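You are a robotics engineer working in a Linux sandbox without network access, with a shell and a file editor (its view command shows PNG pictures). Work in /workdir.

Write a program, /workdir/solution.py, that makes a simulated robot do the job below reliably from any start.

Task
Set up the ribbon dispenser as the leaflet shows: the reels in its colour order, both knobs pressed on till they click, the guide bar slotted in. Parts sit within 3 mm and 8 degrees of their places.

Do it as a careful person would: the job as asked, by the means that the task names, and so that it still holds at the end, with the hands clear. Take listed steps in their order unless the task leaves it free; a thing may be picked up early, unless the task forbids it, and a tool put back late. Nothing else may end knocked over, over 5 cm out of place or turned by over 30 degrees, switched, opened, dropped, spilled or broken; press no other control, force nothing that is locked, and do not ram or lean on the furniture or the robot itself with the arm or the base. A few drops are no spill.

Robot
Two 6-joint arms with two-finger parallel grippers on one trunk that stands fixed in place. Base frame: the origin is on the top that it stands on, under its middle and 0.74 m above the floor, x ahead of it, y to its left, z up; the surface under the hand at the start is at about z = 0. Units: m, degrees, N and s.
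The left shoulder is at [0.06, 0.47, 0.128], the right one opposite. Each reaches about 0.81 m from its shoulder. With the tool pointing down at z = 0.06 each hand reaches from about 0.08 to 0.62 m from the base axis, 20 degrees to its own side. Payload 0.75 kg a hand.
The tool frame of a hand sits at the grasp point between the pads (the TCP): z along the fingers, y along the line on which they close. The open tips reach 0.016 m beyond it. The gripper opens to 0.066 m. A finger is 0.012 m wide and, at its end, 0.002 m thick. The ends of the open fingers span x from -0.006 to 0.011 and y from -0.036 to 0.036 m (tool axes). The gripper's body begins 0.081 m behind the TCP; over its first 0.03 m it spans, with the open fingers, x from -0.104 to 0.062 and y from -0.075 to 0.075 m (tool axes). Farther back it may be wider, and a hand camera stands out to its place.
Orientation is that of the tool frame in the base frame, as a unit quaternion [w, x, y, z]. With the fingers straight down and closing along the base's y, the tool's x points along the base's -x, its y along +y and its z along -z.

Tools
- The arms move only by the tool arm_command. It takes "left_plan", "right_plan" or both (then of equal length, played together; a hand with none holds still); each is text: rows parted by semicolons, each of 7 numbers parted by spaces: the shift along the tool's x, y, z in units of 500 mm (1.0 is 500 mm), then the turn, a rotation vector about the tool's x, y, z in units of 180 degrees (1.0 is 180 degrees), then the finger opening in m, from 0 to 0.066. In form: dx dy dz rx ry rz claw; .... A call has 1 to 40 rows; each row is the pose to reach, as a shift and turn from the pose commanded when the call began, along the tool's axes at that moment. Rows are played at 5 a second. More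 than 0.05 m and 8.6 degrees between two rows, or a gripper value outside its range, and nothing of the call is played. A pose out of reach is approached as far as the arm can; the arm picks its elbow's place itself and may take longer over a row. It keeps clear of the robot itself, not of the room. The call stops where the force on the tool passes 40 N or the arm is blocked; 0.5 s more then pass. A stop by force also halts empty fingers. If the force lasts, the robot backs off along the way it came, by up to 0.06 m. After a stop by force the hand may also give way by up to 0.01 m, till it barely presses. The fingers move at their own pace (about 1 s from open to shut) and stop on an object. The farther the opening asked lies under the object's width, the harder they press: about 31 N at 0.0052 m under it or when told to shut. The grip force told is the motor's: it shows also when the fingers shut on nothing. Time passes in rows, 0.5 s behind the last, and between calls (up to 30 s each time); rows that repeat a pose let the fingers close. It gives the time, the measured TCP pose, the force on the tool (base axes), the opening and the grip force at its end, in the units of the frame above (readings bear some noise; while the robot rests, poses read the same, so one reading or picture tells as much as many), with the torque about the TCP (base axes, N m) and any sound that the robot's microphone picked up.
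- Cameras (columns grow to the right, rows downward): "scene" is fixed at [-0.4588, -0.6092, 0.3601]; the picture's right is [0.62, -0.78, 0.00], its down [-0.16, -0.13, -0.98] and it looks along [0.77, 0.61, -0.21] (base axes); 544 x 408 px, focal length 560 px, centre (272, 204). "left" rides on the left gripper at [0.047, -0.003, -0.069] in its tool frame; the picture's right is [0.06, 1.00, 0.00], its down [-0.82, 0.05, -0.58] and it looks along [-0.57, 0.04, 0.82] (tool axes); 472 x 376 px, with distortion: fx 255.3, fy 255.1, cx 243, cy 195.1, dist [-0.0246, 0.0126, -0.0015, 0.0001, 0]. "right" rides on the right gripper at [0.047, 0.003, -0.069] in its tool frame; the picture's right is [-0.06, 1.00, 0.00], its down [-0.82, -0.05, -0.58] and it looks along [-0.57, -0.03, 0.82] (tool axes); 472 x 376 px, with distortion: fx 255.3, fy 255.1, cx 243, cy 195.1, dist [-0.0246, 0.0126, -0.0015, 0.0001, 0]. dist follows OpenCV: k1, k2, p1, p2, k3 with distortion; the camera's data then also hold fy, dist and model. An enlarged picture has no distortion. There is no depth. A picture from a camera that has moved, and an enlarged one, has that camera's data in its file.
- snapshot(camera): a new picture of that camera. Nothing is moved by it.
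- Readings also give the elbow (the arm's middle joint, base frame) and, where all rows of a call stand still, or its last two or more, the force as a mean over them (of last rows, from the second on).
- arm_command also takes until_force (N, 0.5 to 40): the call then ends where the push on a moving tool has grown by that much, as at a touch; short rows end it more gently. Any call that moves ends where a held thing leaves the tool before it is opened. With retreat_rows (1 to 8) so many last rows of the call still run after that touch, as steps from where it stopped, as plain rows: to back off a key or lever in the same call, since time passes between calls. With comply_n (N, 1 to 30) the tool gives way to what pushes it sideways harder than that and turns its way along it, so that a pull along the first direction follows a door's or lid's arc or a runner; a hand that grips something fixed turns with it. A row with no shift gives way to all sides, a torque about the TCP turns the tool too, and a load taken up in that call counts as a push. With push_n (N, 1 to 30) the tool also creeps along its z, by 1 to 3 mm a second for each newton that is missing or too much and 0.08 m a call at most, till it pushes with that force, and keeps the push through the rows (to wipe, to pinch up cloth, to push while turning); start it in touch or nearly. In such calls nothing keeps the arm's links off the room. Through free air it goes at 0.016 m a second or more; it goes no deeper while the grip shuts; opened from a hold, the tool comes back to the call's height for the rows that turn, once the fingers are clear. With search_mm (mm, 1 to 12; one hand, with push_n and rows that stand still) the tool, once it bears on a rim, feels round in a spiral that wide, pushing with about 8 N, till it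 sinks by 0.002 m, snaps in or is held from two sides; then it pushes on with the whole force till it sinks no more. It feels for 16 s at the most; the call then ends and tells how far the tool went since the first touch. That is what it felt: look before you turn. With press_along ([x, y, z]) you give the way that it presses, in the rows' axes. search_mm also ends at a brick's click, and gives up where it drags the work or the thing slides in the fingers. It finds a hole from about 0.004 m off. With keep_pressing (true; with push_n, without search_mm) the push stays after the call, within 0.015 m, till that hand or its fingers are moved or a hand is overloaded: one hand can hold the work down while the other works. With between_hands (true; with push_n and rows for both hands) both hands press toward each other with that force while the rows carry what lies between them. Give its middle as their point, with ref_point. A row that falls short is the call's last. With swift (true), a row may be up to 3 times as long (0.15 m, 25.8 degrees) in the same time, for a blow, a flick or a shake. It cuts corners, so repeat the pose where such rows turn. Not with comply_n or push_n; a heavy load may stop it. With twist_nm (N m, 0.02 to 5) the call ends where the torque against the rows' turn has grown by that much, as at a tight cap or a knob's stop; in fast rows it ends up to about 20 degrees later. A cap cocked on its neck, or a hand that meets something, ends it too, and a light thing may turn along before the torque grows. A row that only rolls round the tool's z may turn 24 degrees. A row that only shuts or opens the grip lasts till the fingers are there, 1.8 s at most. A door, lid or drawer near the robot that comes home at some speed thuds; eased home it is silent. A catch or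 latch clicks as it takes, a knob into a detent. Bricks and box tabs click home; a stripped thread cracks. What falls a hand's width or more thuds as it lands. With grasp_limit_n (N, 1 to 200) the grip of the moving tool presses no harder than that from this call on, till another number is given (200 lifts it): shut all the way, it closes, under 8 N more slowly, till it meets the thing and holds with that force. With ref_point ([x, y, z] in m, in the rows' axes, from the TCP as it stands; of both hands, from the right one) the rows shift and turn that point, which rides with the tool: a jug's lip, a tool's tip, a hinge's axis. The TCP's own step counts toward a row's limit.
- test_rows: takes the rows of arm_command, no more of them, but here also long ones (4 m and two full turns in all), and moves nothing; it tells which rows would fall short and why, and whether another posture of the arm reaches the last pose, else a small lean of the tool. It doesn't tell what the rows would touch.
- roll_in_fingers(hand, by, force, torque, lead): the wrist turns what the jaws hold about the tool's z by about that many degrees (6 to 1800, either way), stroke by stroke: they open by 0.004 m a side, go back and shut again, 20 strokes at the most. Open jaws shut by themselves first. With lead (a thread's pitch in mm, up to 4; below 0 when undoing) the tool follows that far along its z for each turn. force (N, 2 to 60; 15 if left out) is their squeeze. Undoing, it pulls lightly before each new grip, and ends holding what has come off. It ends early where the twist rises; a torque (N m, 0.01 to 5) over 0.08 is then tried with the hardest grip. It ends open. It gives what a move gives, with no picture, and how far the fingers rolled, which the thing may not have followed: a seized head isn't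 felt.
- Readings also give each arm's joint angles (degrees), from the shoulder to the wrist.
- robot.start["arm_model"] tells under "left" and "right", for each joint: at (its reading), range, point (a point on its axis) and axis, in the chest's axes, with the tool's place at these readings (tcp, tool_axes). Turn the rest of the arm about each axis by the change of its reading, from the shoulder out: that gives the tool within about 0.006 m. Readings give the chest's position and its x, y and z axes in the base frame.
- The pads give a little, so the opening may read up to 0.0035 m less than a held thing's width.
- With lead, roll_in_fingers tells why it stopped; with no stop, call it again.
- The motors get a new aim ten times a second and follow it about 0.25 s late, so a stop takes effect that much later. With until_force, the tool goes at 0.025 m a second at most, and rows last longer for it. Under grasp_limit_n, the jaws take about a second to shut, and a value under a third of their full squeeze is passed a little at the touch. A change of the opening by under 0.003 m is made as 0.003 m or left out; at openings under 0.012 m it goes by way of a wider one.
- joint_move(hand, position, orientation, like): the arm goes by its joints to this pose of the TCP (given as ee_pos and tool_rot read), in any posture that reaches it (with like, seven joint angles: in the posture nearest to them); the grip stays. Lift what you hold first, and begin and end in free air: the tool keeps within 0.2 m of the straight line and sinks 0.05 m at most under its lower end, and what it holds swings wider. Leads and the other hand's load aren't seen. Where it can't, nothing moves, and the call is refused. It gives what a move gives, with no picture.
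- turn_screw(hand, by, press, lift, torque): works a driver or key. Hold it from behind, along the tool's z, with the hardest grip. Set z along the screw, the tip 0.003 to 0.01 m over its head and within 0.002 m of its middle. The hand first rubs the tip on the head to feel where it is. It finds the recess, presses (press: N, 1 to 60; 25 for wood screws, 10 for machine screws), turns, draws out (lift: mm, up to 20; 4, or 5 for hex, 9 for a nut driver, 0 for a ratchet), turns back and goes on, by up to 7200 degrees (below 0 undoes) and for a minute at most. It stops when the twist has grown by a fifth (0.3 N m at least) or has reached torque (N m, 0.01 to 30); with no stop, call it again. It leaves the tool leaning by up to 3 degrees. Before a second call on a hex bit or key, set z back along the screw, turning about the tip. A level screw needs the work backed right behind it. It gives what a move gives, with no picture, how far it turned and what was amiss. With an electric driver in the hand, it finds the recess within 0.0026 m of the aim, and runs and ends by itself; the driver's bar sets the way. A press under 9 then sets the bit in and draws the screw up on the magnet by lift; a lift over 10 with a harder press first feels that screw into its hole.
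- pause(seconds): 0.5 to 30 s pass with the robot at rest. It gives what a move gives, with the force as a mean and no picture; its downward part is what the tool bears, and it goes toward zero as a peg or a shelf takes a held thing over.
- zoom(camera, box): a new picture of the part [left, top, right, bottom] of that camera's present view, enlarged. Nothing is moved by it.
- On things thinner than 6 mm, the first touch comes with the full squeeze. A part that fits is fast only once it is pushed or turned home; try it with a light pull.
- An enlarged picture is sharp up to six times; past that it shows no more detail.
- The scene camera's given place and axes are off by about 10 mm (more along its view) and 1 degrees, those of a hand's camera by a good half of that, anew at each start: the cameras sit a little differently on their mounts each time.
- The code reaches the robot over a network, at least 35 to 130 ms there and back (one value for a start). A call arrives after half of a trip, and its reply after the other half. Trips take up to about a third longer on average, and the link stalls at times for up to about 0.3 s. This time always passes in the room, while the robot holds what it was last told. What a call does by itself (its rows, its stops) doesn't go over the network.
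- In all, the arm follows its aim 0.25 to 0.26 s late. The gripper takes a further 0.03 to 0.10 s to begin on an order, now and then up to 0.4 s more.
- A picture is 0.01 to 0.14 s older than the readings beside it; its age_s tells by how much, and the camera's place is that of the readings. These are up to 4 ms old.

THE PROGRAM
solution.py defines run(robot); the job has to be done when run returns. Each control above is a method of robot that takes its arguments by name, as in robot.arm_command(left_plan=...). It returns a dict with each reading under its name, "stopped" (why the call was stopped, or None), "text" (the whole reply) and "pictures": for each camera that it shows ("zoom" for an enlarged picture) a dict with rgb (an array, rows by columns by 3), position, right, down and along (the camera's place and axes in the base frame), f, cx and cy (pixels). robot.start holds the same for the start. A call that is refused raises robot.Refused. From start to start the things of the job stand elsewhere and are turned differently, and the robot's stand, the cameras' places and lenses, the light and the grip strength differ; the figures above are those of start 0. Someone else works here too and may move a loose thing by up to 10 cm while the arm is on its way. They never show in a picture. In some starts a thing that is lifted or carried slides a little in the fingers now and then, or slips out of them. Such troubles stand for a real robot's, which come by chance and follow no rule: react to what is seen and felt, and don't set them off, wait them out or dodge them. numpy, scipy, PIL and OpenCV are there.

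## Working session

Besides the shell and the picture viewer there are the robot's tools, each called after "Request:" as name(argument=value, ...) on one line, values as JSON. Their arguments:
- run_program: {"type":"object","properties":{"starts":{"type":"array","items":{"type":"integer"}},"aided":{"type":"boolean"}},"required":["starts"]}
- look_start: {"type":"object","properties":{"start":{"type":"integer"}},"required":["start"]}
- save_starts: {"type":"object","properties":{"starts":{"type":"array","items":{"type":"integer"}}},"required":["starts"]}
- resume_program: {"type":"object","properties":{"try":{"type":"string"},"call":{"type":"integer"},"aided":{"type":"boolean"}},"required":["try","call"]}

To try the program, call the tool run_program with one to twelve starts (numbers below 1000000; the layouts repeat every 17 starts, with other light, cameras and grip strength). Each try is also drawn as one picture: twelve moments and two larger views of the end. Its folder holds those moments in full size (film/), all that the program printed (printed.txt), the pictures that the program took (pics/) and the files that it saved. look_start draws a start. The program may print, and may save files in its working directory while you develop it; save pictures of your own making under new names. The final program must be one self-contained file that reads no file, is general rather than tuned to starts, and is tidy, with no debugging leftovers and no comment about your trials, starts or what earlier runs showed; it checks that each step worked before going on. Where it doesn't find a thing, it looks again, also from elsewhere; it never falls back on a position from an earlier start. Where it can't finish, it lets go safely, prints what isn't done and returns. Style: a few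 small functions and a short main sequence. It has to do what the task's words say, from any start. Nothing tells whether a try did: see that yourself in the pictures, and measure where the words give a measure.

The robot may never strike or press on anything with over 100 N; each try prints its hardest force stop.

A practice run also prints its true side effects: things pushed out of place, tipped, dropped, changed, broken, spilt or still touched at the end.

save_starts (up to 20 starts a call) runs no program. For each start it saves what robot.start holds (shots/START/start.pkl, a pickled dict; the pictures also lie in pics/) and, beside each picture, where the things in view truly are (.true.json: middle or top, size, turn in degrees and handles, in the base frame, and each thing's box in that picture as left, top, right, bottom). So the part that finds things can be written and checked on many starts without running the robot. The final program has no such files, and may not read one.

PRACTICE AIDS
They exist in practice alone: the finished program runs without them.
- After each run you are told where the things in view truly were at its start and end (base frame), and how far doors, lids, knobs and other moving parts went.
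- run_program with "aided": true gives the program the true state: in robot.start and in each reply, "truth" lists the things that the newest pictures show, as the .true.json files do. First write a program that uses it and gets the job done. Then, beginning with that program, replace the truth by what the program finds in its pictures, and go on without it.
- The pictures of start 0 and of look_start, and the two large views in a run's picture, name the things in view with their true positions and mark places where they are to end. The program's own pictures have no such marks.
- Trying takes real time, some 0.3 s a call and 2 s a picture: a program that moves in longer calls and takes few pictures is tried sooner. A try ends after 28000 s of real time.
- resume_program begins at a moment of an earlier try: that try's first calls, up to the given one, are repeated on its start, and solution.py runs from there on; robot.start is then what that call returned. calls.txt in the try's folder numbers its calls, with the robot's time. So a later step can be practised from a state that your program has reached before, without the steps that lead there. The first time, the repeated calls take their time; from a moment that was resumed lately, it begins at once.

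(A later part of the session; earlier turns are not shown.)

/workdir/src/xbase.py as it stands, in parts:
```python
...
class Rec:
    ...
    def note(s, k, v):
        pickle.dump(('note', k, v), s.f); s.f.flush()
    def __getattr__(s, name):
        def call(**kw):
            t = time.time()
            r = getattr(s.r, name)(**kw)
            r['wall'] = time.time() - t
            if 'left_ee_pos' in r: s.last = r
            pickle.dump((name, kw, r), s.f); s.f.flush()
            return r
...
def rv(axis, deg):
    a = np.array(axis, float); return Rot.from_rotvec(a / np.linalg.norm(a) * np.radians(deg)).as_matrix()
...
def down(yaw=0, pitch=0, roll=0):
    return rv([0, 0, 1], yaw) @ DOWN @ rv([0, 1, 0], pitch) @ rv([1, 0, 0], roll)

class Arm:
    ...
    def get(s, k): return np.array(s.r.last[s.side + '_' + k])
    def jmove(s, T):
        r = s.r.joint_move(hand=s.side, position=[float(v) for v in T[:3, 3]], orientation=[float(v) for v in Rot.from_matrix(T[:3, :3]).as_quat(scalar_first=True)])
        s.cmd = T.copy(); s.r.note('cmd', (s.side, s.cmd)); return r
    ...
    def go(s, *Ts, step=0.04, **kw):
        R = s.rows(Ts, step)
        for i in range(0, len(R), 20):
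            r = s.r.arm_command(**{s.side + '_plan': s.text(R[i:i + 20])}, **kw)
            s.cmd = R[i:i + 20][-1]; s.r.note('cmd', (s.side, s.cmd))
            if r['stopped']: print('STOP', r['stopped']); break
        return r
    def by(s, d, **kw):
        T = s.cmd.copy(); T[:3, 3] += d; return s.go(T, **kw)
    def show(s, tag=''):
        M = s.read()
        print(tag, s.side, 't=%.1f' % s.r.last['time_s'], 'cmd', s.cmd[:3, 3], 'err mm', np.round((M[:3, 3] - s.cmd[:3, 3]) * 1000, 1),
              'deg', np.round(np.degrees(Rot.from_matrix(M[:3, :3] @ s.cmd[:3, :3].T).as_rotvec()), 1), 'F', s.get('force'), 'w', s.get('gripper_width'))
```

View /workdir/v/a.png

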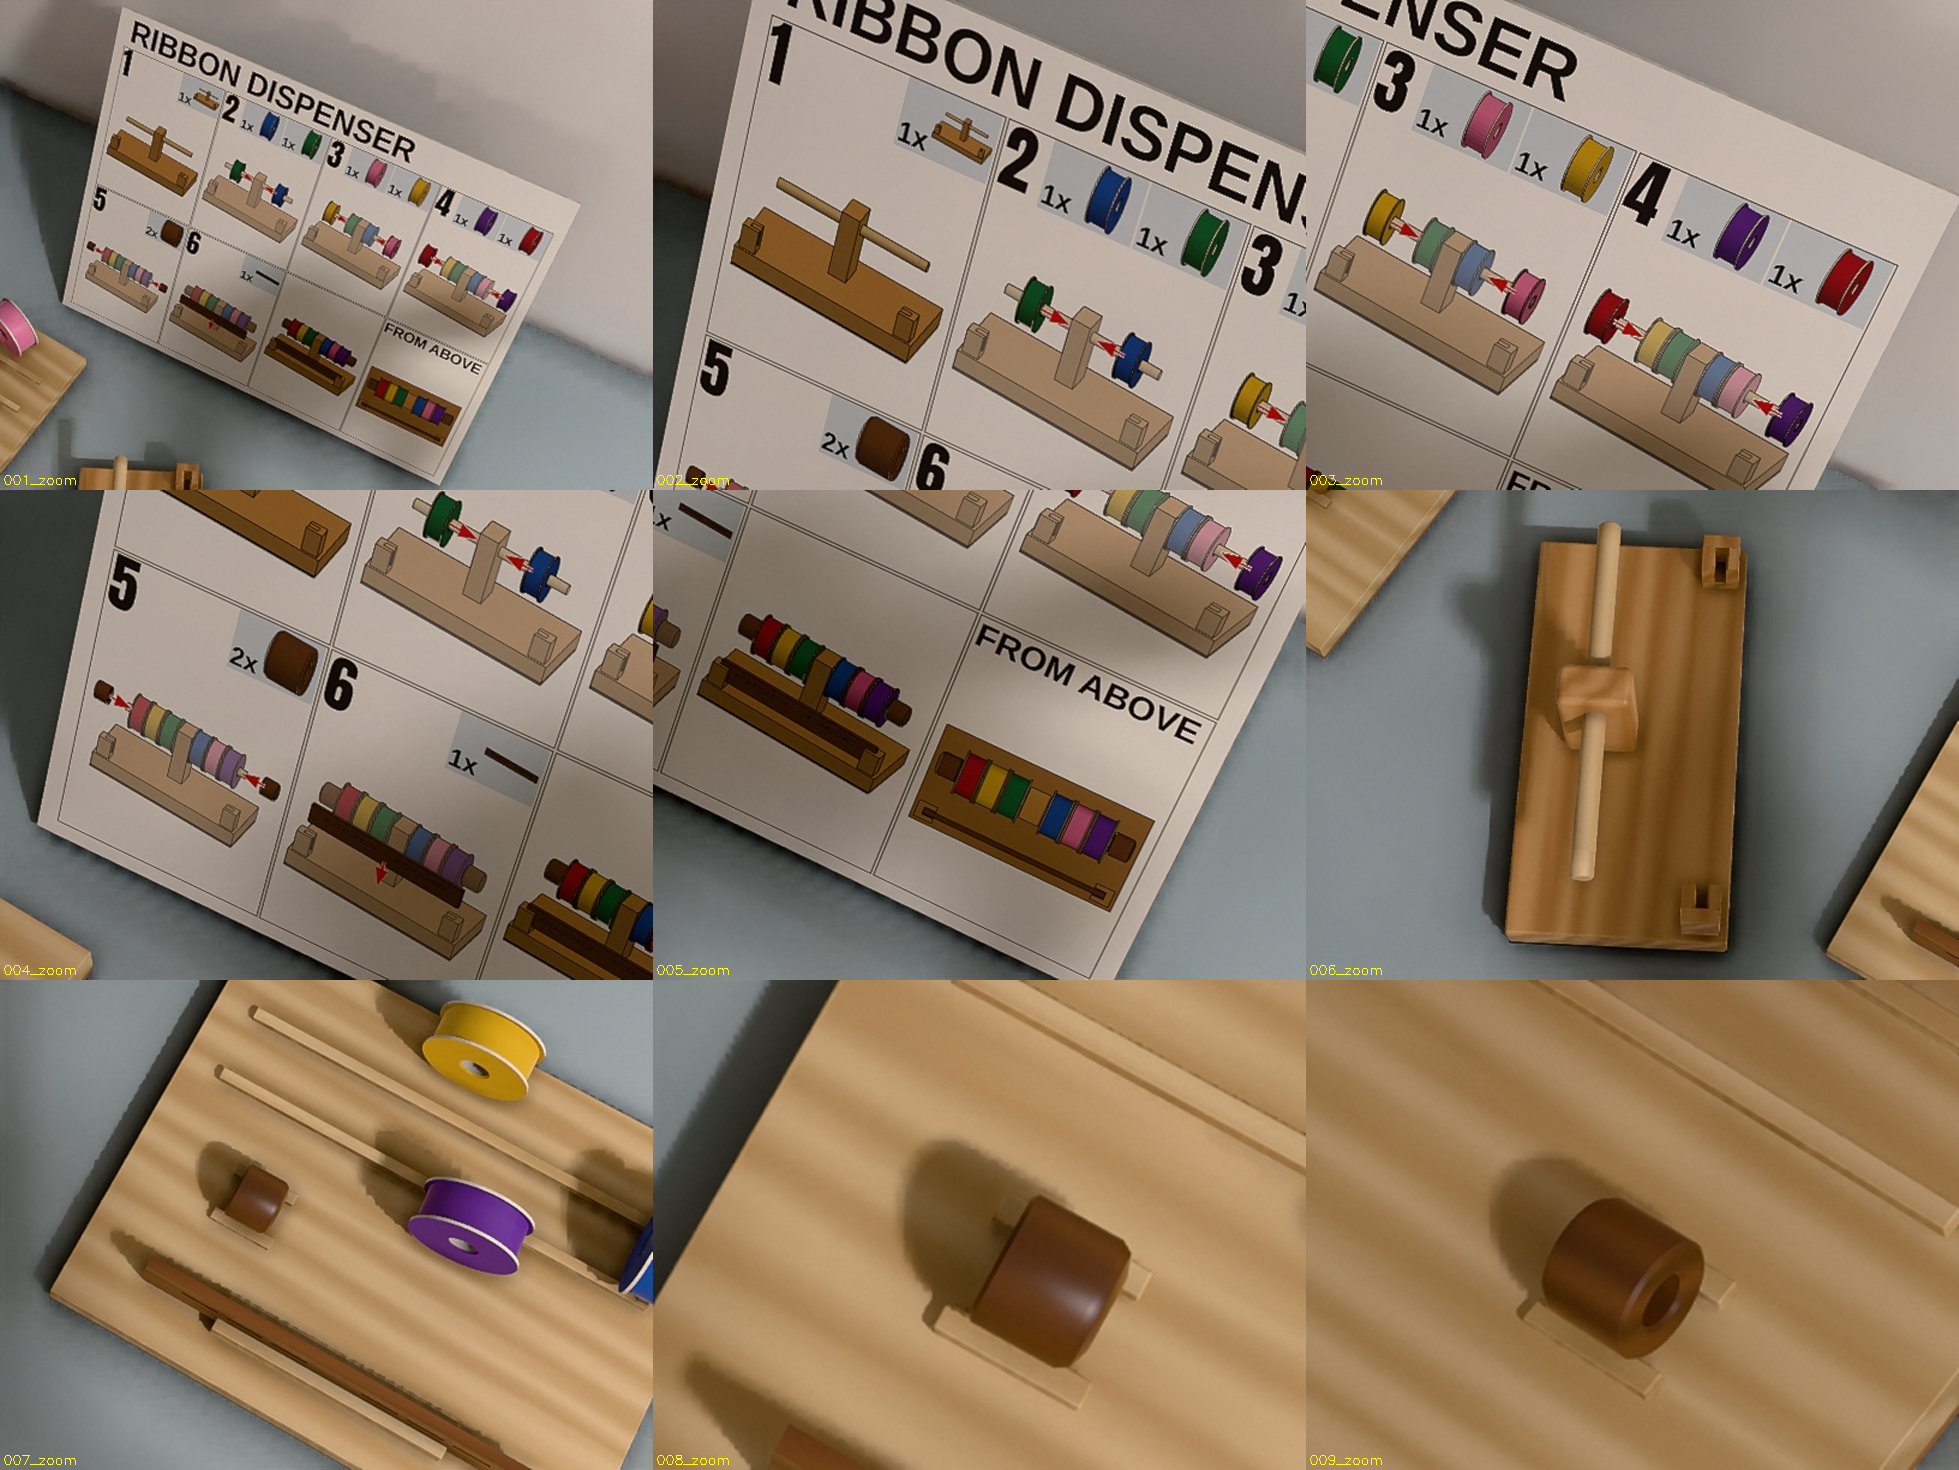

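```bash
cd /workdir; cat > util.py <<'E'
import pickle, numpy as np, cv2, glob
np.set_printoptions(precision=4, suppress=True, linewidth=170)
def rdir(run):
    return sorted(glob.glob('/workdir/runs/%03d_*' % run))[0]
def load(run):
    out=[]
    with open(rdir(run)+'/log.pkl','rb') as f:
        while True:
            try: out.append(pickle.load(f))
            except Exception: break
    return out
def pics(run):
    out=[]; last=None
    for n,kw,r in load(run):
        if n=='note': continue
        if 'left_ee_pos' in r: last=r
        for c,p in r.get('pictures',{}).items():
            p=dict(p); p['cam']=kw.get('camera',c); p['zoom']=c=='zoom'; p['read']=last; p['truth']=r.get('truth'); out.append(p)
    return out
def mont(ims, cols, sc=1.0, out='/workdir/v/a.png', labels=None):
    ims=[cv2.resize(np.ascontiguousarray(i),None,fx=sc,fy=sc,interpolation=cv2.INTER_AREA if sc<1 else cv2.INTER_CUBIC) for i in ims]
    H=max(i.shape[0] for i in ims); W=max(i.shape[1] for i in ims)
    M=np.zeros(((len(ims)+cols-1)//cols*H,cols*W,3),np.uint8)
    for k,i in enumerate(ims):
        r,c=divmod(k,cols)
        M[r*H:r*H+i.shape[0],c*W:c*W+i.shape[1]]=i if i.ndim==3 else i[...,None]
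        cv2.putText(M,str(labels[k] if labels is not None else k),(c*W+3,r*H+H-6),0,0.45,(255,255,0),1)
    cv2.imwrite(out,M[...,::-1])
E
python3 -c "
from util import *
P=pics(4); print(len(P))
I=[52,53,54,56,57,58,66,69,72,73,77,80]
mont([P[i]['rgb'] for i in I],4,0.9,labels=I)"
```

```text
82
```

View /workdir/v/a.png

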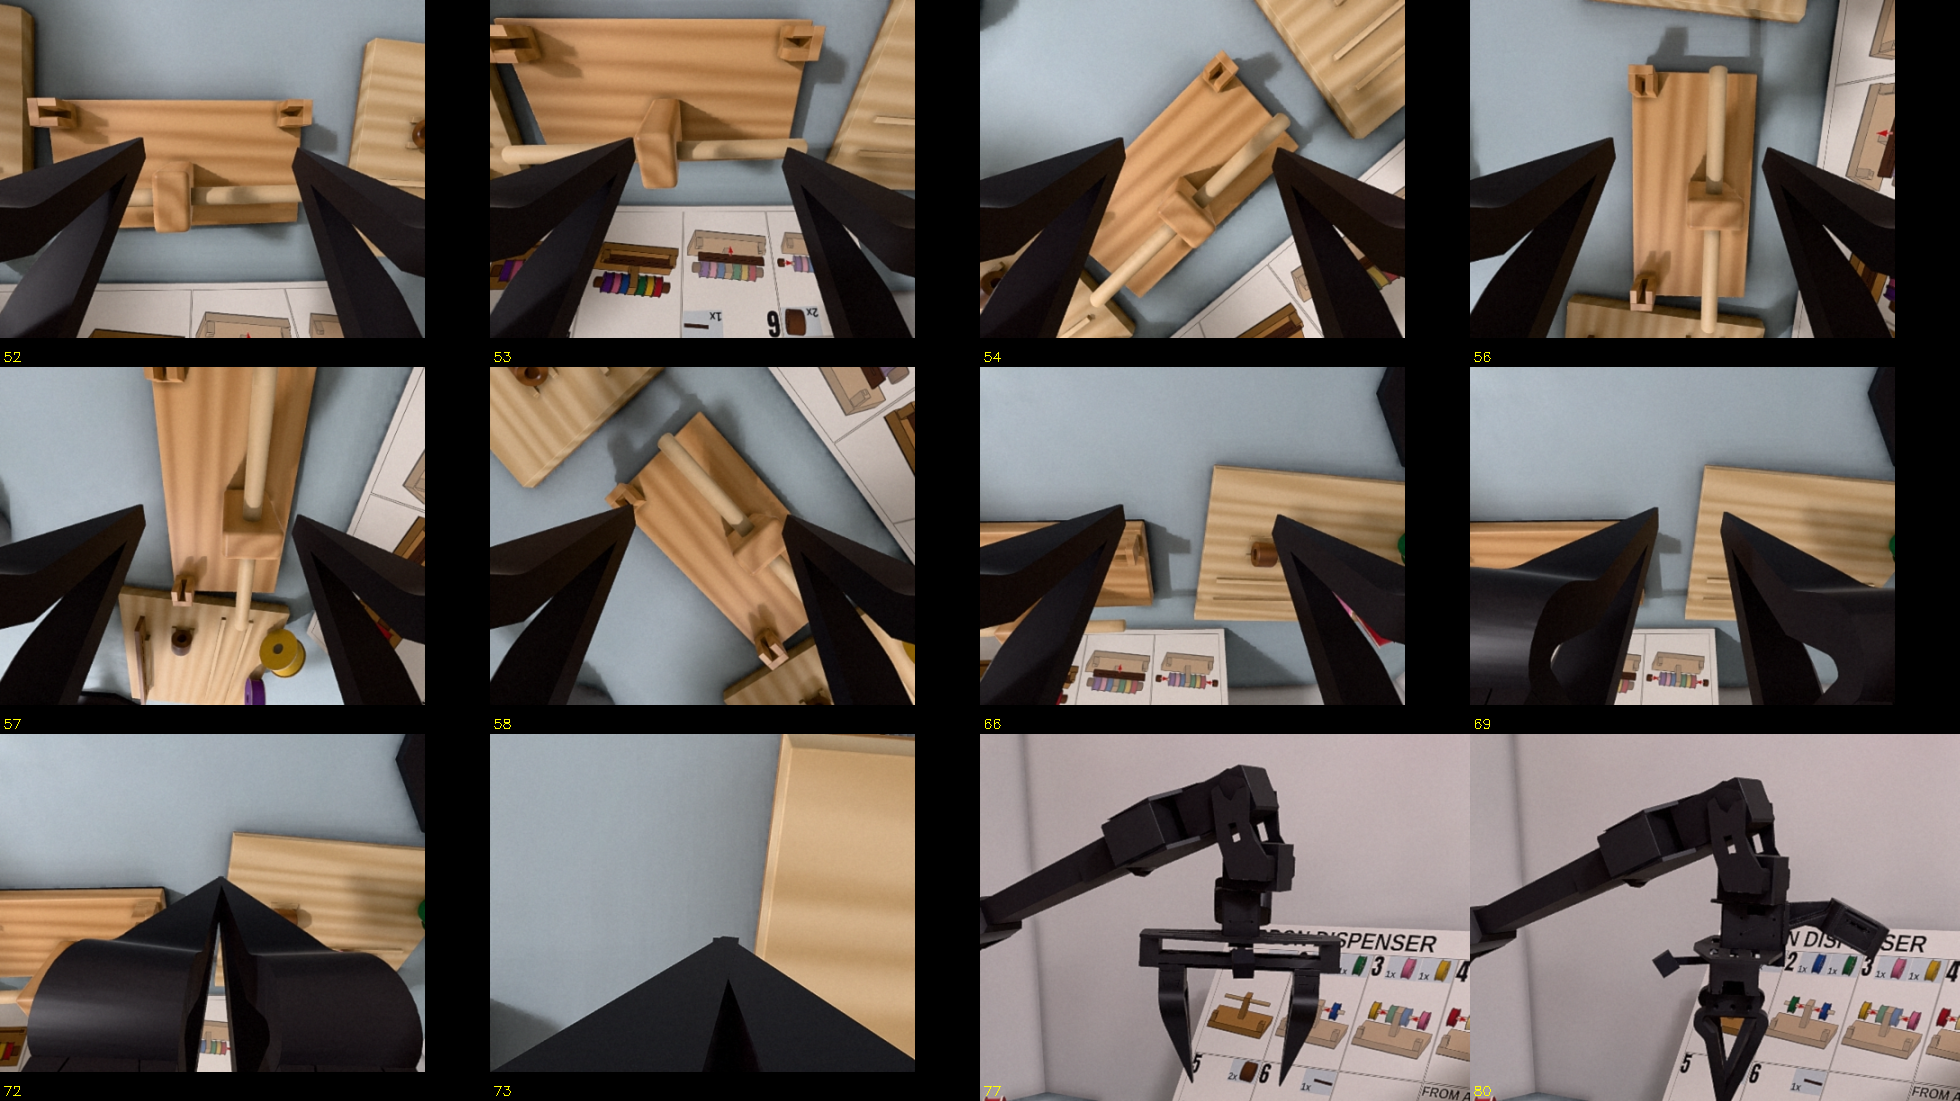

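```bash
cd /workdir; cat > kin.py <<'E'
import numpy as np
from scipy.spatial.transform import Rotation as Rot
def pose(p,R):
    T=np.eye(4);T[:3,:3]=R;T[:3,3]=p;return T
IDX=[0,1,3,4,5,6]
class Kin:
    def __init__(s,start,side):
        m=start['arm_model'][side]
        s.q0=np.radians(np.array(m['at'])[IDX]); s.pt=np.array(m['point'])[IDX]+start['chest position']
        s.ax=np.array(m['axis'])[IDX]; s.ax/=np.linalg.norm(s.ax,axis=1)[:,None]
        s.T0=pose(np.array(m['tcp'])+start['chest position'],Rot.from_matrix(np.array(m['tool_axes']).T).as_matrix())
    def fk(s,q):
        T=np.eye(4);P=[];A=[]
        for i in range(6):
            P.append(T[:3,:3]@s.pt[i]+T[:3,3]);A.append(T[:3,:3]@s.ax[i])
            R=Rot.from_rotvec(s.ax[i]*(q[i]-s.q0[i])).as_matrix()
            T=T@pose(s.pt[i]-R@s.pt[i],R)
        T=T@s.T0;P=np.array(P);A=np.array(A)
        return T,np.vstack([np.cross(A,T[:3,3]-P).T,A.T]),P
    def ik(s,T,q):
        q=q.copy()
        for _ in range(20):
            F,J,_=s.fk(q); e=np.r_[T[:3,3]-F[:3,3],Rot.from_matrix(T[:3,:3]@F[:3,:3].T).as_rotvec()]
            q+=np.linalg.solve(J,e)
            if abs(e).max()<1e-7:break
        return q
def rd(r,side): return pose(r[side+'_ee_pos'],Rot.from_quat(r[side+'_tool_rot'],scalar_first=True).as_matrix())
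def rq(r,side): return np.radians(np.array(r[side+'_joint angles'])[IDX])
E
python3 -c "
from util import *; from kin import *
np.set_printoptions(precision=2,formatter={'float':lambda v:'%5.2f'%v})
L=load(4); K=Kin(L[0][2],'left'); n=0
for name,kw,r in L:
    if name in('arm_command','joint_move'): last=r
    if name=='note' and r[0]=='left':
        q=rq(last,'left'); M=rd(last,'left'); F,J,_=K.fk(q)
        qc=K.ik(r[1],q); qm=K.ik(M,q)
        tau=J.T@np.r_[last['left_force'],last['left_moment']]
        n+=1
        if n<44 or n>70: print(n,(F[:3,3]-M[:3,3])*1000,np.degrees(qc[:3]),np.degrees(qm-qc),tau)
"
```

```text
1 [ 0.33  0.12 -0.22] [48.37  0.39 91.12] [ 0.25  1.47 -0.11  0.02  0.18  0.36] [ 0.35  0.15 -2.78  0.24 -1.96  0.11]
2 [-0.07  0.14  0.38] [16.29 -20.57 112.50] [ 0.29  1.15 -0.30  0.05  0.09  0.63] [ 0.09 -0.02 -2.17  0.20 -1.48  0.13]
3 [ 0.24  0.02  0.07] [48.37  0.39 91.12] [ 0.09 -0.09  1.49 -0.08 -0.10 -0.02] [-0.15  0.51  2.68 -0.23  1.48 -0.09]
4 [-0.31 -0.28  0.21] [17.12  9.50 79.42] [ 0.50  0.53  0.88 -0.05 -0.06  0.84] [-0.06  0.92  3.24  0.08  1.85  0.11]
5 [ 0.21  0.25  0.16] [48.37  0.39 91.12] [-0.39  1.76 -0.04  0.08 -0.09 -0.50] [-0.08 -0.31 -2.72 -0.16 -1.64 -0.11]
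6 [-0.33  0.37 -0.07] [48.37  3.39 68.00] [-0.28  0.28  1.39 -0.02 -0.46 -0.40] [ 0.11  0.89  3.18  0.02  1.85 -0.07]
7 [-0.36  0.26  0.03] [48.37  0.39 91.12] [-0.35  1.46 -0.18  0.09  0.34 -0.36] [-0.08 -0.00 -2.74 -0.12 -1.88 -0.11]
8 [-0.20  0.24 -0.23] [52.86 36.40 52.30] [-0.45  0.44  1.17 -0.48 -0.30 -0.74] [ 0.94  1.20  3.66 -0.39  2.78 -0.06]
9 [-0.01  0.20  0.03] [52.77 36.57 52.00] [-0.37  0.63  0.84 -0.40 -0.07 -0.46] [ 1.00  0.74  3.62 -0.33  3.03 -0.05]
10 [-0.05  0.31  0.07] [52.68 36.75 51.69] [-0.28  0.68  0.72 -0.38 -0.03 -0.36] [ 0.64  1.41  3.80 -0.49  2.81 -0.04]
11 [ 0.17  0.13 -0.43] [52.60 36.92 51.38] [-0.19  0.53  0.97 -0.36 -0.15 -0.30] [ 0.79  0.89  3.22 -0.31  2.57 -0.05]
12 [ 0.05  0.34 -0.41] [52.51 37.10 51.07] [-0.11  0.53  0.91 -0.35 -0.10 -0.31] [ 0.92  1.14  3.60 -0.36  2.81 -0.07]
13 [-0.06  0.19 -0.08] [52.42 37.28 50.75] [-0.04  0.43  1.07 -0.34 -0.18 -0.27] [ 0.30  0.09  1.79 -0.20  1.80 -0.03]
14 [ 0.19  0.32  0.10] [52.34 37.46 50.44] [ 0.07  0.34  1.40 -0.34 -0.44 -0.25] [ 1.28  1.42  3.83 -0.21  2.87  0.00]
15 [ 0.21  0.28  0.02] [52.25 37.64 50.11] [ 0.15  0.24  1.54 -0.32 -0.51 -0.18] [ 0.66  1.56  3.78 -0.44  2.75 -0.00]
16 [-0.38  0.29  0.04] [52.17 37.82 49.79] [ 0.24  0.67  0.78 -0.43 -0.00 -0.20] [ 1.10  1.75  4.18 -0.39  3.04 -0.00]
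17 [-0.39  0.25  0.47] [52.25 37.64 50.11] [ 0.12  0.84  0.47 -0.38  0.07 -0.27] [ 0.41  0.14  0.74 -0.04  0.74 -0.06]
18 [ 0.08  0.35 -0.35] [52.34 37.46 50.44] [ 0.10  0.98  0.22 -0.41 -0.01 -0.18] [-0.32 -1.00 -1.61  0.10 -0.93  0.00]
19 [ 0.15  0.12 -0.26] [52.42 37.28 50.75] [ 0.01  1.20 -0.03 -0.43  0.05 -0.25] [-0.69 -1.20 -2.04  0.06 -1.23 -0.06]
20 [-0.03  0.11 -0.15] [52.51 37.10 51.07] [-0.14  1.33  0.18 -0.32 -0.02 -0.22] [-0.48 -0.87 -2.48  0.16 -1.90 -0.10]
21 [ 0.45  0.09 -0.01] [52.60 36.92 51.38] [-0.16  1.42  0.32 -0.41 -0.14 -0.31] [-1.30 -0.70 -2.74 -0.06 -2.26 -0.10]
22 [ 0.20  0.36 -0.46] [52.68 36.75 51.69] [-0.22  1.66  0.09 -0.38  0.01 -0.23] [-1.29 -0.49 -3.11 -0.12 -2.70 -0.10]
23 [-0.54 -0.19 -0.18] [52.77 36.57 52.00] [-0.29  1.90 -0.18 -0.46  0.15 -0.28] [-1.43 -1.45 -3.78  0.02 -2.79 -0.07]
24 [-0.34  0.38 -0.15] [52.86 36.40 52.30] [-0.33  2.16 -0.33 -0.43  0.23 -0.32] [-1.23 -0.25 -3.28 -0.05 -3.00 -0.09]
25 [ 0.33  0.32  0.54] [52.79 36.17 52.70] [-0.24  2.20 -0.22 -0.31  0.10 -0.14] [-1.38 -0.37 -3.68 -0.03 -3.37 -0.07]
26 [ 0.34  0.48 -0.24] [52.72 35.95 53.09] [-0.13  2.08  0.08 -0.36 -0.02 -0.09] [-1.34 -0.39 -3.72  0.05 -3.35 -0.02]
27 [-0.51  0.02 -0.14] [52.66 35.73 53.48] [-0.07  2.12 -0.10 -0.34  0.11  0.02] [-1.38 -0.15 -3.71  0.03 -3.49  0.07]
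28 [-0.48 -0.27 -0.37] [52.59 35.51 53.86] [-0.03  2.20 -0.21 -0.28  0.25  0.22] [-1.29 -0.56 -3.99  0.16 -3.49  0.07]
29 [-0.54  0.20  0.30] [52.52 35.29 54.24] [ 0.07  2.16 -0.05 -0.26  0.11  0.27] [-1.13 -0.62 -3.93  0.28 -3.37  0.10]
30 [-0.53  0.00  0.26] [52.46 35.07 54.62] [ 0.09  2.05  0.13 -0.14  0.04  0.05] [-1.28 -0.38 -3.55  0.21 -3.11  0.08]
31 [ 0.34  0.56 -0.18] [52.39 34.85 54.99] [ 0.14  2.19 -0.08 -0.12  0.09  0.13] [-1.29 -0.25 -3.72  0.16 -3.42  0.07]
32 [ 0.56  0.59 -0.31] [52.32 34.64 55.36] [ 0.24  2.07 -0.03 -0.09  0.12  0.24] [-0.96 -0.05 -3.63  0.29 -3.40  0.12]
33 [ 0.55  0.51  0.41] [52.39 34.85 54.99] [ 0.16  1.84  0.36 -0.12 -0.00  0.11] [-0.36  0.52 -1.75  0.18 -2.05  0.06]
34 [ 0.47  0.40  0.31] [52.46 35.07 54.62] [ 0.10  1.60  0.74 -0.22 -0.02  0.01] [ 0.07  1.49  1.26 -0.22  0.20  0.03]
35 [ 0.47  0.50  0.11] [52.52 35.29 54.24] [ 0.02  1.32  1.18 -0.19 -0.24 -0.14] [ 0.50  1.71  2.06 -0.24  0.87 -0.01]
36 [ 0.01  0.30 -0.07] [52.59 35.51 53.86] [-0.09  1.06  0.98 -0.28 -0.21 -0.29] [ 0.48  1.59  2.74 -0.39  1.65 -0.12]
37 [ 0.31  0.29 -0.22] [52.66 35.73 53.48] [-0.13  0.78  1.23 -0.32 -0.37 -0.24] [ 0.61  1.37  3.01 -0.39  1.99 -0.10]
38 [ 0.22  0.30 -0.25] [52.72 35.95 53.09] [-0.22  0.68  1.14 -0.27 -0.22 -0.39] [ 0.41  1.45  3.34 -0.54  2.32 -0.13]
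39 [-0.20 -0.14 -0.16] [52.79 36.17 52.70] [-0.24  0.43  1.19 -0.37 -0.26 -0.27] [ 1.05  1.45  3.86 -0.38  2.79 -0.08]
40 [ 0.06  0.46 -0.11] [52.86 36.40 52.30] [-0.25  0.48  1.06 -0.36 -0.19 -0.26] [ 0.58  1.34  3.87 -0.54  2.93 -0.06]
41 [ 0.09  0.53  0.02] [52.86 36.41 52.10] [-0.24  0.49  1.06 -0.38 -0.18 -0.37] [ 0.68  1.41  3.74 -0.49  2.74 -0.07]
42 [ 0.04  0.19  0.47] [52.86 36.41 51.89] [-0.24  0.50  1.21 -0.39 -0.33 -0.42] [ 1.21  1.11  3.58 -0.25  2.71 -0.06]
43 [-0.11  0.45 -0.01] [52.86 36.42 51.68] [-0.25  0.45  1.18 -0.37 -0.27 -0.29] [ 1.22  1.50  3.84 -0.29  2.80 -0.08]
71 [-0.02  0.39 -0.27] [60.81 20.03 75.67] [-0.28  0.16  1.40  0.17 -0.53 -0.46] [-0.13  0.75  3.27 -0.06  2.17 -0.10]
72 [ 0.13  0.26  0.07] [71.56 -12.33 116.63] [-0.43  1.24 -0.23  0.07  0.22  0.24] [-0.37 -0.35 -2.78 -0.21 -1.60  0.09]
73 [ 0.17  0.32 -0.23] [71.56 -12.33 116.63] [-0.39  1.23 -0.19  0.04  0.29  0.29] [-0.09 -0.10 -2.48  0.03 -1.60  0.12]
74 [-0.44  0.17  0.04] [71.56 -12.33 116.63] [-0.42  0.95 -0.04  0.04  0.07  0.15] [-0.04 -0.06 -2.38  0.12 -1.38  0.14]
75 [-0.24  0.17  0.14] [71.56 -12.33 116.63] [-0.38  0.94 -0.02  0.04  0.05  0.18] [-0.09 -0.12 -2.18 -0.09 -1.22  0.05]
76 [-0.14 -0.03  0.14] [71.56 -12.33 116.63] [-0.45  0.92  0.00  0.15  0.09 -0.03] [-0.26 -0.11 -2.27 -0.13 -1.51  0.10]
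77 [-0.20  0.33 -0.26] [71.56 -12.33 116.63] [-0.44  0.91  0.04  0.14  0.07 -0.13] [-0.24  0.06 -2.16 -0.15 -1.53  0.10]
78 [-0.10  0.23 -0.26] [71.56 -12.33 116.63] [-0.42  0.88  0.06  0.14  0.07 -0.23] [-0.21 -0.01 -2.27 -0.11 -1.60  0.11]
79 [ 0.25  0.25  0.06] [71.56 -12.33 116.63] [-0.27  0.87  0.14 -0.04  0.19  0.09] [-0.25  0.27 -0.85 -0.14 -0.85 -0.06]
80 [-0.25  0.06 -0.46] [74.93 46.83 21.67] [-0.24 -0.31  3.27  0.02 -1.35 -0.36] [ 0.12  1.80  3.20  0.12  3.34 -0.12]
81 [ 0.26  0.43 -0.42] [74.93 46.97 21.42] [-0.21  1.70  0.78 -0.05 -0.28  0.48] [-0.31  0.76 -1.05 -0.13 -2.19  0.11]
```

```bash
cd /workdir; cat > src/e2.py <<'E'
def run(robot):
    robot = Rec(robot)
    L, R = Arm(robot, 'left'), Arm(robot, 'right')
    K = Kin(robot.start, 'left')
    R.jmove(pose([0.3, -0.4, 0.25], down()))
    T0 = pose([0.283, 0.10, 0.17], down(-90, 25))
    L.jmove(T0)
    q0 = K.ik(T0, rq(robot.last, 'left'))
    def tag(t): robot.note('tag', t)
    for j in range(6):
        q = q0.copy()
        for sg in [1]*6+[-1]*12+[1]*10:
            q[j] += np.radians(0.25 if j < 5 else 0.5)*sg
            L.go(K.fk(q)[0]); tag('j%d %d' % (j, sg)); robot.snapshot(camera='left')
        for i in range(2):
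            robot.pause(seconds=2); tag('pause')
        L.go(T0)
    rng = np.random.default_rng(0)
    for mode in range(3):
      for i in range(5):
        L.by(rng.normal(size=3)*[0.015,0.015,0.005]); 
        A = np.radians([0.6, 1.5, -1.5, 0.6, 0.6, 1.0])
        if mode == 0: amp = [0]
        if mode == 1: amp = [0,1.5,-1.3,1.1,-0.9,0.7,-0.5,0.3,-0.1,0]
        if mode == 2: amp = [0,1,1,-0.8,-0.8,0.6,0.6,-0.4,-0.4,0.2,0.2,0,0]
        L.go(*[K.fk(q0+a*A)[0] for a in amp]); tag('dither %d' % mode); robot.snapshot(camera='left')
E
cat src/xbase.py kin.py src/e2.py > solution.py
```

```text
(no output)
```

Request:
run_program(starts=[0], aided=true)

```text
start 0: the program ran to its end; ended at 233 s after 401 calls; force stops 0; side effects: none; picture: runs/005_start0/film.png
truly, at the start (base frame, m): dispenser stand middle [0.293, 0.051, 0.051], turned -88.0 degrees; ribbon reel middle [0.375, 0.477, 0.042], turned 132.0 degrees; ribbon reel middle [0.377, -0.143, 0.042], turned -49.0 degrees; ribbon reel middle [0.237, 0.474, 0.042], turned -138.0 degrees; ribbon reel middle [0.3, -0.414, 0.011], turned 129.0 degrees; ribbon reel middle [0.329, 0.387, 0.043], turned -107.0 degrees; ribbon reel middle [0.358, -0.264, 0.042], turned 176.0 degrees; guide bar middle [0.184, -0.219, 0.028], turned -95.0 degrees; end knob middle [0.257, 0.294, 0.029], turned -2.0 degrees; end knob middle [0.245, -0.154, 0.029], turned 175.0 degrees; ribbon dispenser leaflet middle [0.519, 0.061, 0.133], turned -91.0 degrees; reel and bar board middle [0.263, -0.226, 0.013], turned -95.0 degrees; reel board middle [0.284, 0.363, 0.01], turned -93.0 degrees
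truly, at the end (base frame, m): dispenser stand middle [0.293, 0.051, 0.051], turned -88.0 degrees; ribbon reel middle [0.375, 0.477, 0.042], turned 132.0 degrees; ribbon reel middle [0.377, -0.143, 0.042], turned -49.0 degrees; ribbon reel middle [0.237, 0.474, 0.042], turned -138.0 degrees; ribbon reel middle [0.3, -0.414, 0.011], turned 129.0 degrees; ribbon reel middle [0.329, 0.387, 0.043], turned -107.0 degrees; ribbon reel middle [0.358, -0.264, 0.042], turned 176.0 degrees; guide bar middle [0.184, -0.219, 0.028], turned -95.0 degrees; end knob middle [0.257, 0.294, 0.029], turned -2.0 degrees; end knob middle [0.245, -0.154, 0.029], turned 175.0 degrees; ribbon dispenser leaflet middle [0.519, 0.061, 0.133], turned -91.0 degrees; reel and bar board middle [0.263, -0.226, 0.013], turned -95.0 degrees; reel board middle [0.284, 0.363, 0.01], turned -93.0 degrees
```

```bash
cd /workdir; cat > plot.py <<'E'
import numpy as np, cv2
COL=[(255,0,0),(0,150,0),(0,0,255),(200,120,0),(160,0,160),(0,160,160),(0,0,0)]
def plot(series,W=1500,H=240,title='',x=None,dots=False):
    S=np.array(series,float); im=np.full((H,W,3),255,np.uint8)
    lo,hi=np.nanmin(S),np.nanmax(S); lo-=0.05*(hi-lo)+1e-9; hi+=0.05*(hi-lo)
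    x=np.arange(S.shape[1]) if x is None else np.array(x,float)
    X=(45+(x-x.min())/(np.ptp(x)+1e-12)*(W-55)).astype(int)
    st=10**np.floor(np.log10((hi-lo)/2)); st*=2 if (hi-lo)/st>10 else 1
    for g in np.arange(np.ceil(lo/st)*st,hi,st):
        y=int(H-(g-lo)/(hi-lo)*H); cv2.line(im,(40,y),(W,y),(215,215,215)); cv2.putText(im,'%.4g'%round(g,6),(0,y+4),0,0.38,(0,0,0))
    for k,s in enumerate(S):
        ok=np.isfinite(s); P=np.c_[X[ok],(H-(s[ok]-lo)/(hi-lo)*H).astype(int)].astype(np.int32)
        if not dots: cv2.polylines(im,[P],False,COL[k%7],1,cv2.LINE_AA)
        for p in P: cv2.circle(im,tuple(map(int,p)),2,COL[k%7],-1)
    cv2.putText(im,title,(50,14),0,0.5,(0,0,0)); cv2.line(im,(0,H-1),(W,H-1),(0,0,0)); return im
E
python3 -c "
from util import *; from kin import *; from plot import *
L=load(5); K=Kin(L[0][2],'left'); C=[];M=[];tags=[]
for name,kw,r in L:
    if name in('arm_command','joint_move','pause'): last=r
    if name=='note' and kw=='cmd': cmd=r[1]
    if name=='note' and kw=='tag':
        q=rq(last,'left'); C.append(np.degrees(K.ik(cmd,q))); M.append(np.degrees(K.ik(rd(last,'left'),q))); tags.append(r)
        if r[0]=='d': print(r,np.round((rd(last,'left')-cmd)[:3,3]*1000,1),np.round(M[-1]-C[-1],2),last['left_force'])
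C=np.array(C);M=np.array(M)
mont([plot([C[:,j]-C[-1,j],M[:,j]-C[-1,j]],H=170,title='j%d'%j) for j in range(6)],1)
"
```

```text
dither 0 [ 1.2 -0.9 -8.2] [-0.03  0.99  0.1  -0.12 -0.32 -0.08] [3.0, -6.0, 3.0]
dither 0 [  0.8  -0.4 -15.8] [-0.01  1.71  0.6  -0.1  -0.52  0.09] [7.4, -14.5, 1.8]
dither 0 [ -2.2   1.7 -14.5] [ 0.25  0.99  1.63 -0.14 -0.66 -0.03] [-2.7, 5.0, -3.7]
dither 0 [ -2.6   0.8 -12.9] [ 0.26  1.05  1.17  0.05 -0.36  0.52] [2.1, -5.0, -0.1]
dither 0 [-2.4  3.4 -7.6] [ 0.1  -0.14  1.97  0.02 -0.73  0.53] [-5.7, 12.6, -3.7]
dither 1 [ -2.4   0.6 -12.2] [ 0.16  0.98  1.07  0.25 -0.38  0.03] [-5.0, 8.9, -4.2]
dither 1 [ -0.3  -1.4 -12.8] [ 0.13  1.57  0.18 -0.01 -0.2   0.24] [4.3, -9.6, 1.8]
dither 1 [  0.   -0.6 -10.8] [ 0.02  1.45  0.    0.03  0.12 -0.1 ] [2.8, -5.9, 0.4]
dither 1 [-2.1 -0.1 -9.6] [0.25 1.05 0.45 0.02 0.06 0.31] [-1.8, 4.3, -1.0]
dither 1 [ -2.4  -0.6 -12.7] [0.23 1.46 0.44 0.22 0.04 0.03] [2.2, -4.9, 0.3]
dither 2 [  0.9   0.7 -10.8] [-0.12  1.17  0.45 -0.05 -0.18 -0.2 ] [4.1, -8.5, 2.8]
dither 2 [ -1.1  -0.4 -10.7] [ 0.04  1.31  0.21  0.27  0.09 -0.19] [-1.7, 2.0, -0.9]
dither 2 [ -0.4   0.5 -10.1] [-0.01  0.95  0.65  0.1  -0.28  0.02] [-0.3, 0.0, -0.7]
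dither 2 [-0.6  1.2 -8.1] [ 0.05  0.83  0.53 -0.11  0.06  0.07] [-4.2, 8.6, -3.5]
dither 2 [  0.9   0.2 -10.8] [-0.05  1.24  0.34 -0.14 -0.18  0.01] [0.7, 2.4, -1.0]
```

View /workdir/v/a.png

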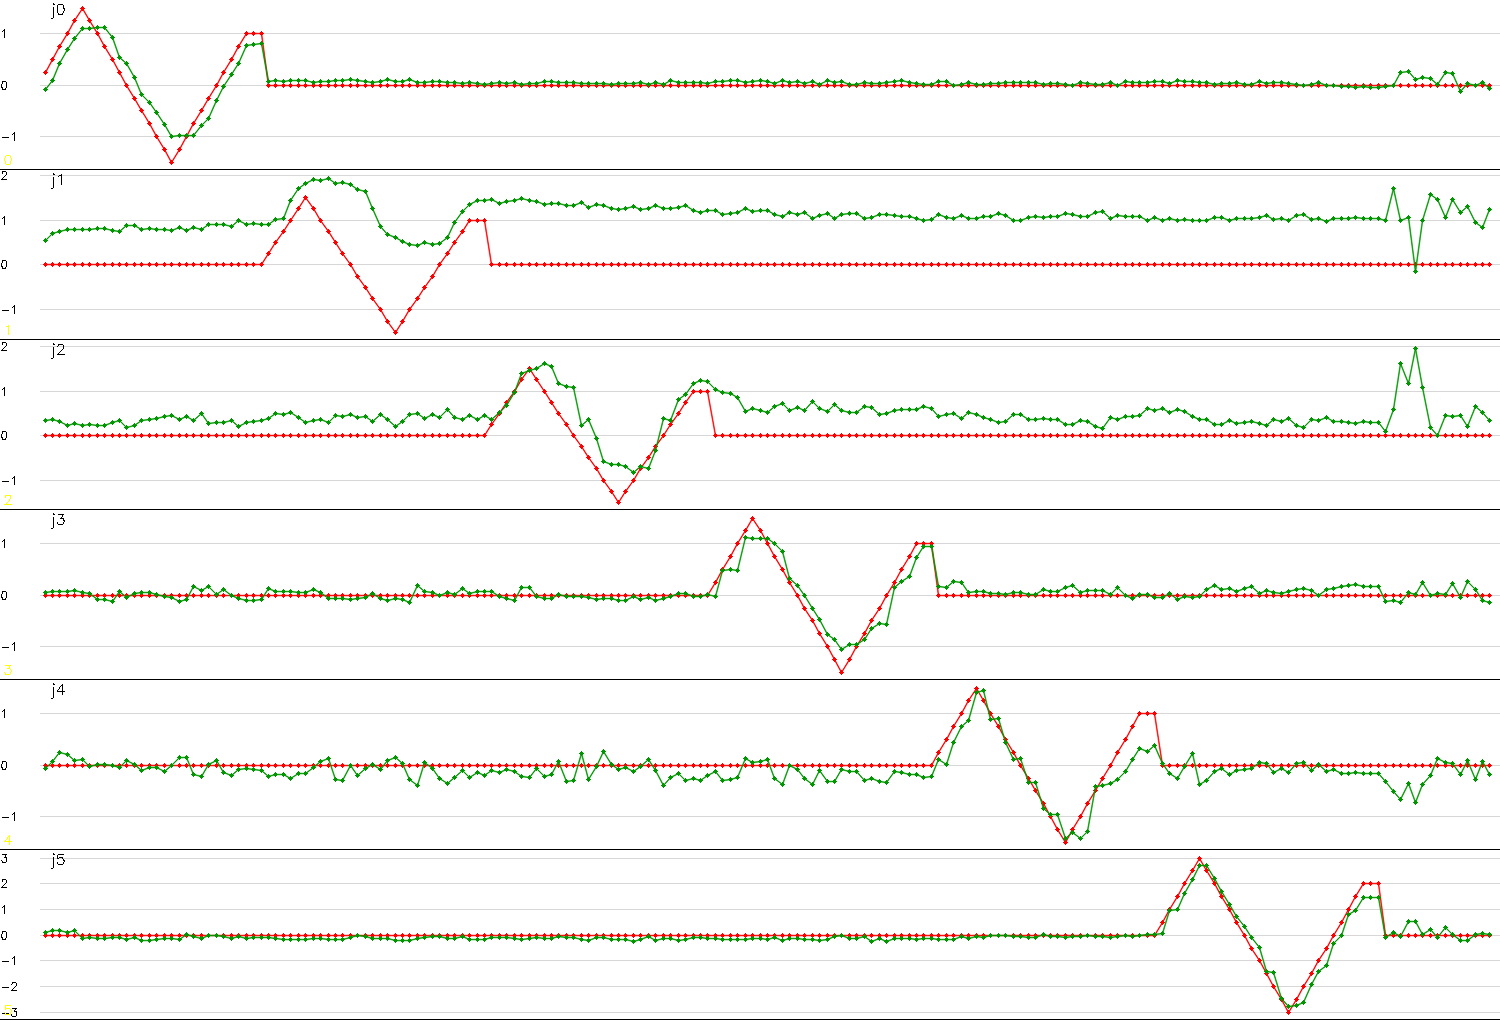

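```bash
cd /workdir; cat >> src/xbase.py <<'E'

CAM = {'left': np.array([0.047, -0.003, -0.069]), 'right': np.array([0.047, 0.003, -0.069])}
def lookpose(P, dist, R, up=0.35):
    d = R @ (np.array([-0.57, 0, 0.82]) + up * np.array([0.82, 0, 0.58])); d /= np.linalg.norm(d)
    return pose(np.array(P) - dist * d - R @ np.array([0.047, 0, -0.069]), R)
def zoom_at(robot, side, P, size):
    p = robot.snapshot(camera=side)['pictures'][side]
    v = np.array([p['right'], p['down'], p['along']]) @ (np.array(P) - p['position'])
    u = p['f'] * v[:2] / v[2] + [p['cx'], p['cy']]; h = max(p['f'] * size / v[2] / 2, 30)
    H, W = p['rgb'].shape[:2]
    return robot.zoom(camera=side, box=[int(max(0, u[0] - h)), int(max(0, u[1] - h)), int(min(W, u[0] + h)), int(min(H, u[1] + h))])
E
cat > src/e3.py <<'E'
def run(robot):
    robot = Rec(robot)
    L, R = Arm(robot, 'left'), Arm(robot, 'right')
    R.jmove(pose([0.3, -0.4, 0.25], down())); L.jmove(pose([0.3, 0.2, 0.22], down()))
    S = pose([0.293, 0.051, 0], rv([0,0,1], -88))
    sp = lambda *p: S[:3,:3] @ p + S[:3,3]
    def look(A, P, d, Rm, size):
        A.go(lookpose(P, d, Rm)); zoom_at(robot, A.side, P, size)
    look(L, sp(-0.098,-0.045,0.05), 0.16, down(-90,15), 0.06)
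    look(L, sp(0.098,-0.045,0.04), 0.19, down(-90,-25), 0.07)
    look(L, sp(-0.09,0.02,0.085), 0.15, down(0,15), 0.05)
    look(L, sp(-0.095,0.02,0.085), 0.16, down(-90,-35), 0.05)
    zoom_at(robot,'left',sp(-0.1,0,0.02),0.15)
    look(L, [0.257,0.294,0.029], 0.16, down(0,15), 0.06)
    look(L, [0.257,0.294,0.029], 0.16, down(90,-20), 0.06)
    L.go(pose([0.2,0.35,0.22],down()))
    look(R, [0.3,-0.414,0.022], 0.16, down(0,15), 0.08)
    R.go(pose([0.25,-0.3,0.2],down()))
    look(R, [0.358,-0.264,0.042], 0.18, down(0,15), 0.08)
    look(R, [0.245,-0.154,0.029], 0.19, down(90,-35), 0.06)
    R.go(pose([0.2,-0.25,0.2],down()))
    look(R, [0.184,-0.219,0.028], 0.19, down(0,-30), 0.2)
    zoom_at(robot,'right',[0.19,-0.14,0.028],0.08)
    look(R, [0.184,-0.219,0.028], 0.19, down(0,15), 0.2)
    R.go(pose([0.2,-0.35,0.22],down()))
    for P in (sp(-0.1,0,0.05), sp(0,0,0.05), sp(0.1,0,0.05)):
        zoom_at(robot,'scene',P,0.14)
    zoom_at(robot,'scene',sp(0,0,0.05),0.22)
    # push on the rod's end
    L.claw=0.0
    L.go(pose(sp(-0.13,0.02,0.2),down(0))); L.go(pose(sp(-0.13,0.02,0.09),down(0))); L.show()
    for i in range(14):
        r=L.by(S[:3,0]*0.004); L.show(); r=robot.snapshot(camera='left'); print([ (t['centre'],t['yaw'],t['tilt']) for t in r['truth'] if 'stand' in t['name']])
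E
cat src/xbase.py kin.py src/e3.py > solution.py
```

```text
(no output)
```

Request:
run_program(starts=[0], aided=true)

```text
start 0: the program ran to its end; ended at 57 s after 81 calls; force stops 0; side effects: ribbons base is still touched; picture: runs/006_start0/film.png
truly, at the start (base frame, m): dispenser stand middle [0.293, 0.051, 0.051], turned -88.0 degrees; ribbon reel middle [0.375, 0.477, 0.042], turned 132.0 degrees; ribbon reel middle [0.377, -0.143, 0.042], turned -49.0 degrees; ribbon reel middle [0.237, 0.474, 0.042], turned -138.0 degrees; ribbon reel middle [0.3, -0.414, 0.011], turned 129.0 degrees; ribbon reel middle [0.329, 0.387, 0.043], turned -107.0 degrees; ribbon reel middle [0.358, -0.264, 0.042], turned 176.0 degrees; guide bar middle [0.184, -0.219, 0.028], turned -95.0 degrees; end knob middle [0.257, 0.294, 0.029], turned -2.0 degrees; end knob middle [0.245, -0.154, 0.029], turned 175.0 degrees; ribbon dispenser leaflet middle [0.519, 0.061, 0.133], turned -91.0 degrees; reel and bar board middle [0.263, -0.226, 0.013], turned -95.0 degrees; reel board middle [0.284, 0.363, 0.01], turned -93.0 degrees
truly, at the end (base frame, m): dispenser stand middle [0.296, 0.04, 0.051], turned -89.0 degrees; ribbon reel middle [0.375, 0.477, 0.042], turned 132.0 degrees; ribbon reel middle [0.377, -0.143, 0.042], turned -49.0 degrees; ribbon reel middle [0.237, 0.474, 0.042], turned -138.0 degrees; ribbon reel middle [0.3, -0.414, 0.011], turned 129.0 degrees; ribbon reel middle [0.329, 0.387, 0.043], turned -107.0 degrees; ribbon reel middle [0.358, -0.264, 0.042], turned 176.0 degrees; guide bar middle [0.184, -0.219, 0.028], turned -95.0 degrees; end knob middle [0.257, 0.294, 0.029], turned -2.0 degrees; end knob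 middle [0.245, -0.154, 0.029], turned 175.0 degrees; ribbon dispenser leaflet middle [0.519, 0.061, 0.133], turned -91.0 degrees; reel board middle [0.284, 0.363, 0.01], turned -93.0 degrees; reel and bar board middle [0.263, -0.226, 0.013], turned -95.0 degrees
 left t=44.6 cmd [0.3085 0.1816 0.09  ] err mm [ 0.7  1.8 -1.3] deg [0.3 0.2 0.1] F [1.  0.5 3.1] w 0.0
 left t=45.4 cmd [0.3086 0.1776 0.09  ] err mm [-0.8  4.9 -5.5] deg [0.8 0.5 0.1] F [-2.6  4.5  0.9] w 0.0
[([0.293, 0.052, 0.051], -88.0, 0)]
 left t=46.2 cmd [0.3087 0.1736 0.09  ] err mm [-1.7  6.8 -6.4] deg [0.9 0.7 0.1] F [-5.7  7.6 -1.2] w 0.0
[([0.293, 0.052, 0.051], -88.0, 0)]
 left t=47.1 cmd [0.3089 0.1696 0.09  ] err mm [-2.4  6.2 -6. ] deg [0.9 0.6 0. ] F [-5.2  7.4 -1.2] w 0.0
[([0.293, 0.052, 0.051], -88.0, 0)]
 left t=48.1 cmd [0.309  0.1656 0.09  ] err mm [-2.7  5.8 -7.1] deg [1.  0.7 0. ] F [-4.2  7.8 -1.2] w 0.0
[([0.293, 0.052, 0.051], -88.0, 0)]
 left t=49.0 cmd [0.3091 0.1616 0.09  ] err mm [-1.7  6.1 -6.2] deg [1.  0.7 0.1] F [-5.3  7.9 -0.6] w 0.0
[([0.293, 0.052, 0.051], -88.0, 0)]
 left t=49.8 cmd [0.3093 0.1576 0.09  ] err mm [-1.2  6.8 -7.1] deg [1.  0.7 0.1] F [-4.5  7.6 -0.6] w 0.0
[([0.293, 0.052, 0.051], -88.0, 0)]
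 left t=50.7 cmd [0.3094 0.1536 0.09  ] err mm [-1.9  6.  -7.3] deg [1.  0.7 0.1] F [-5.9  6.8 -1. ] w 0.0
[([0.293, 0.052, 0.051], -88.0, 0)]
 left t=51.6 cmd [0.3096 0.1496 0.09  ] err mm [-2.   5.6 -7.4] deg [1.  0.7 0. ] F [-4.9  7.7 -1.4] w 0.0
[([0.293, 0.052, 0.051], -88.0, 0)]
 left t=52.5 cmd [0.3097 0.1456 0.09  ] err mm [-1.7  5.9 -7.5] deg [0.9 0.6 0. ] F [-4.7  7.  -2. ] w 0.0
[([0.293, 0.052, 0.051], -88.0, 0)]
 left t=53.3 cmd [0.3098 0.1416 0.09  ] err mm [-1.8 10.  -7.5] deg [1.5 1.  0.2] F [-7.3 12.8  1.8] w 0.0
[([0.293, 0.052, 0.051], -88.0, 0)]
 left t=54.2 cmd [0.31   0.1376 0.09  ] err mm [ 0.4 11.7 -6.9] deg [1.5 0.9 0.5] F [-6.9 14.5  2.6] w 0.0
[([0.294, 0.05, 0.051], -88.0, 0)]
 left t=55.1 cmd [0.3101 0.1336 0.09  ] err mm [ 1.7 12.8 -6.7] deg [1.5 0.8 0.6] F [-6.5 14.7  3.4] w 0.0
[([0.295, 0.047, 0.051], -89.0, 0)]
 left t=56.0 cmd [0.3103 0.1297 0.09  ] err mm [ 2.6 13.2 -6.4] deg [1.6 0.8 0.7] F [-6.1 15.3  3.4] w 0.0
[([0.295, 0.044, 0.051], -89.0, 0)]
 left t=56.8 cmd [0.3104 0.1257 0.09  ] err mm [ 3.9 13.4 -6.1] deg [1.5 0.7 0.8] F [-6.9 14.9  4.8] w 0.0
[([0.296, 0.04, 0.051], -89.0, 0)]
```

```bash
cd /workdir; python3 -c "
from util import *
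P=pics(6); I=[i for i,p in enumerate(P) if p['zoom']]
mont([P[i]['rgb'][:376,:472] for i in I],4,1,labels=I)"
```

```text
(no output)
```

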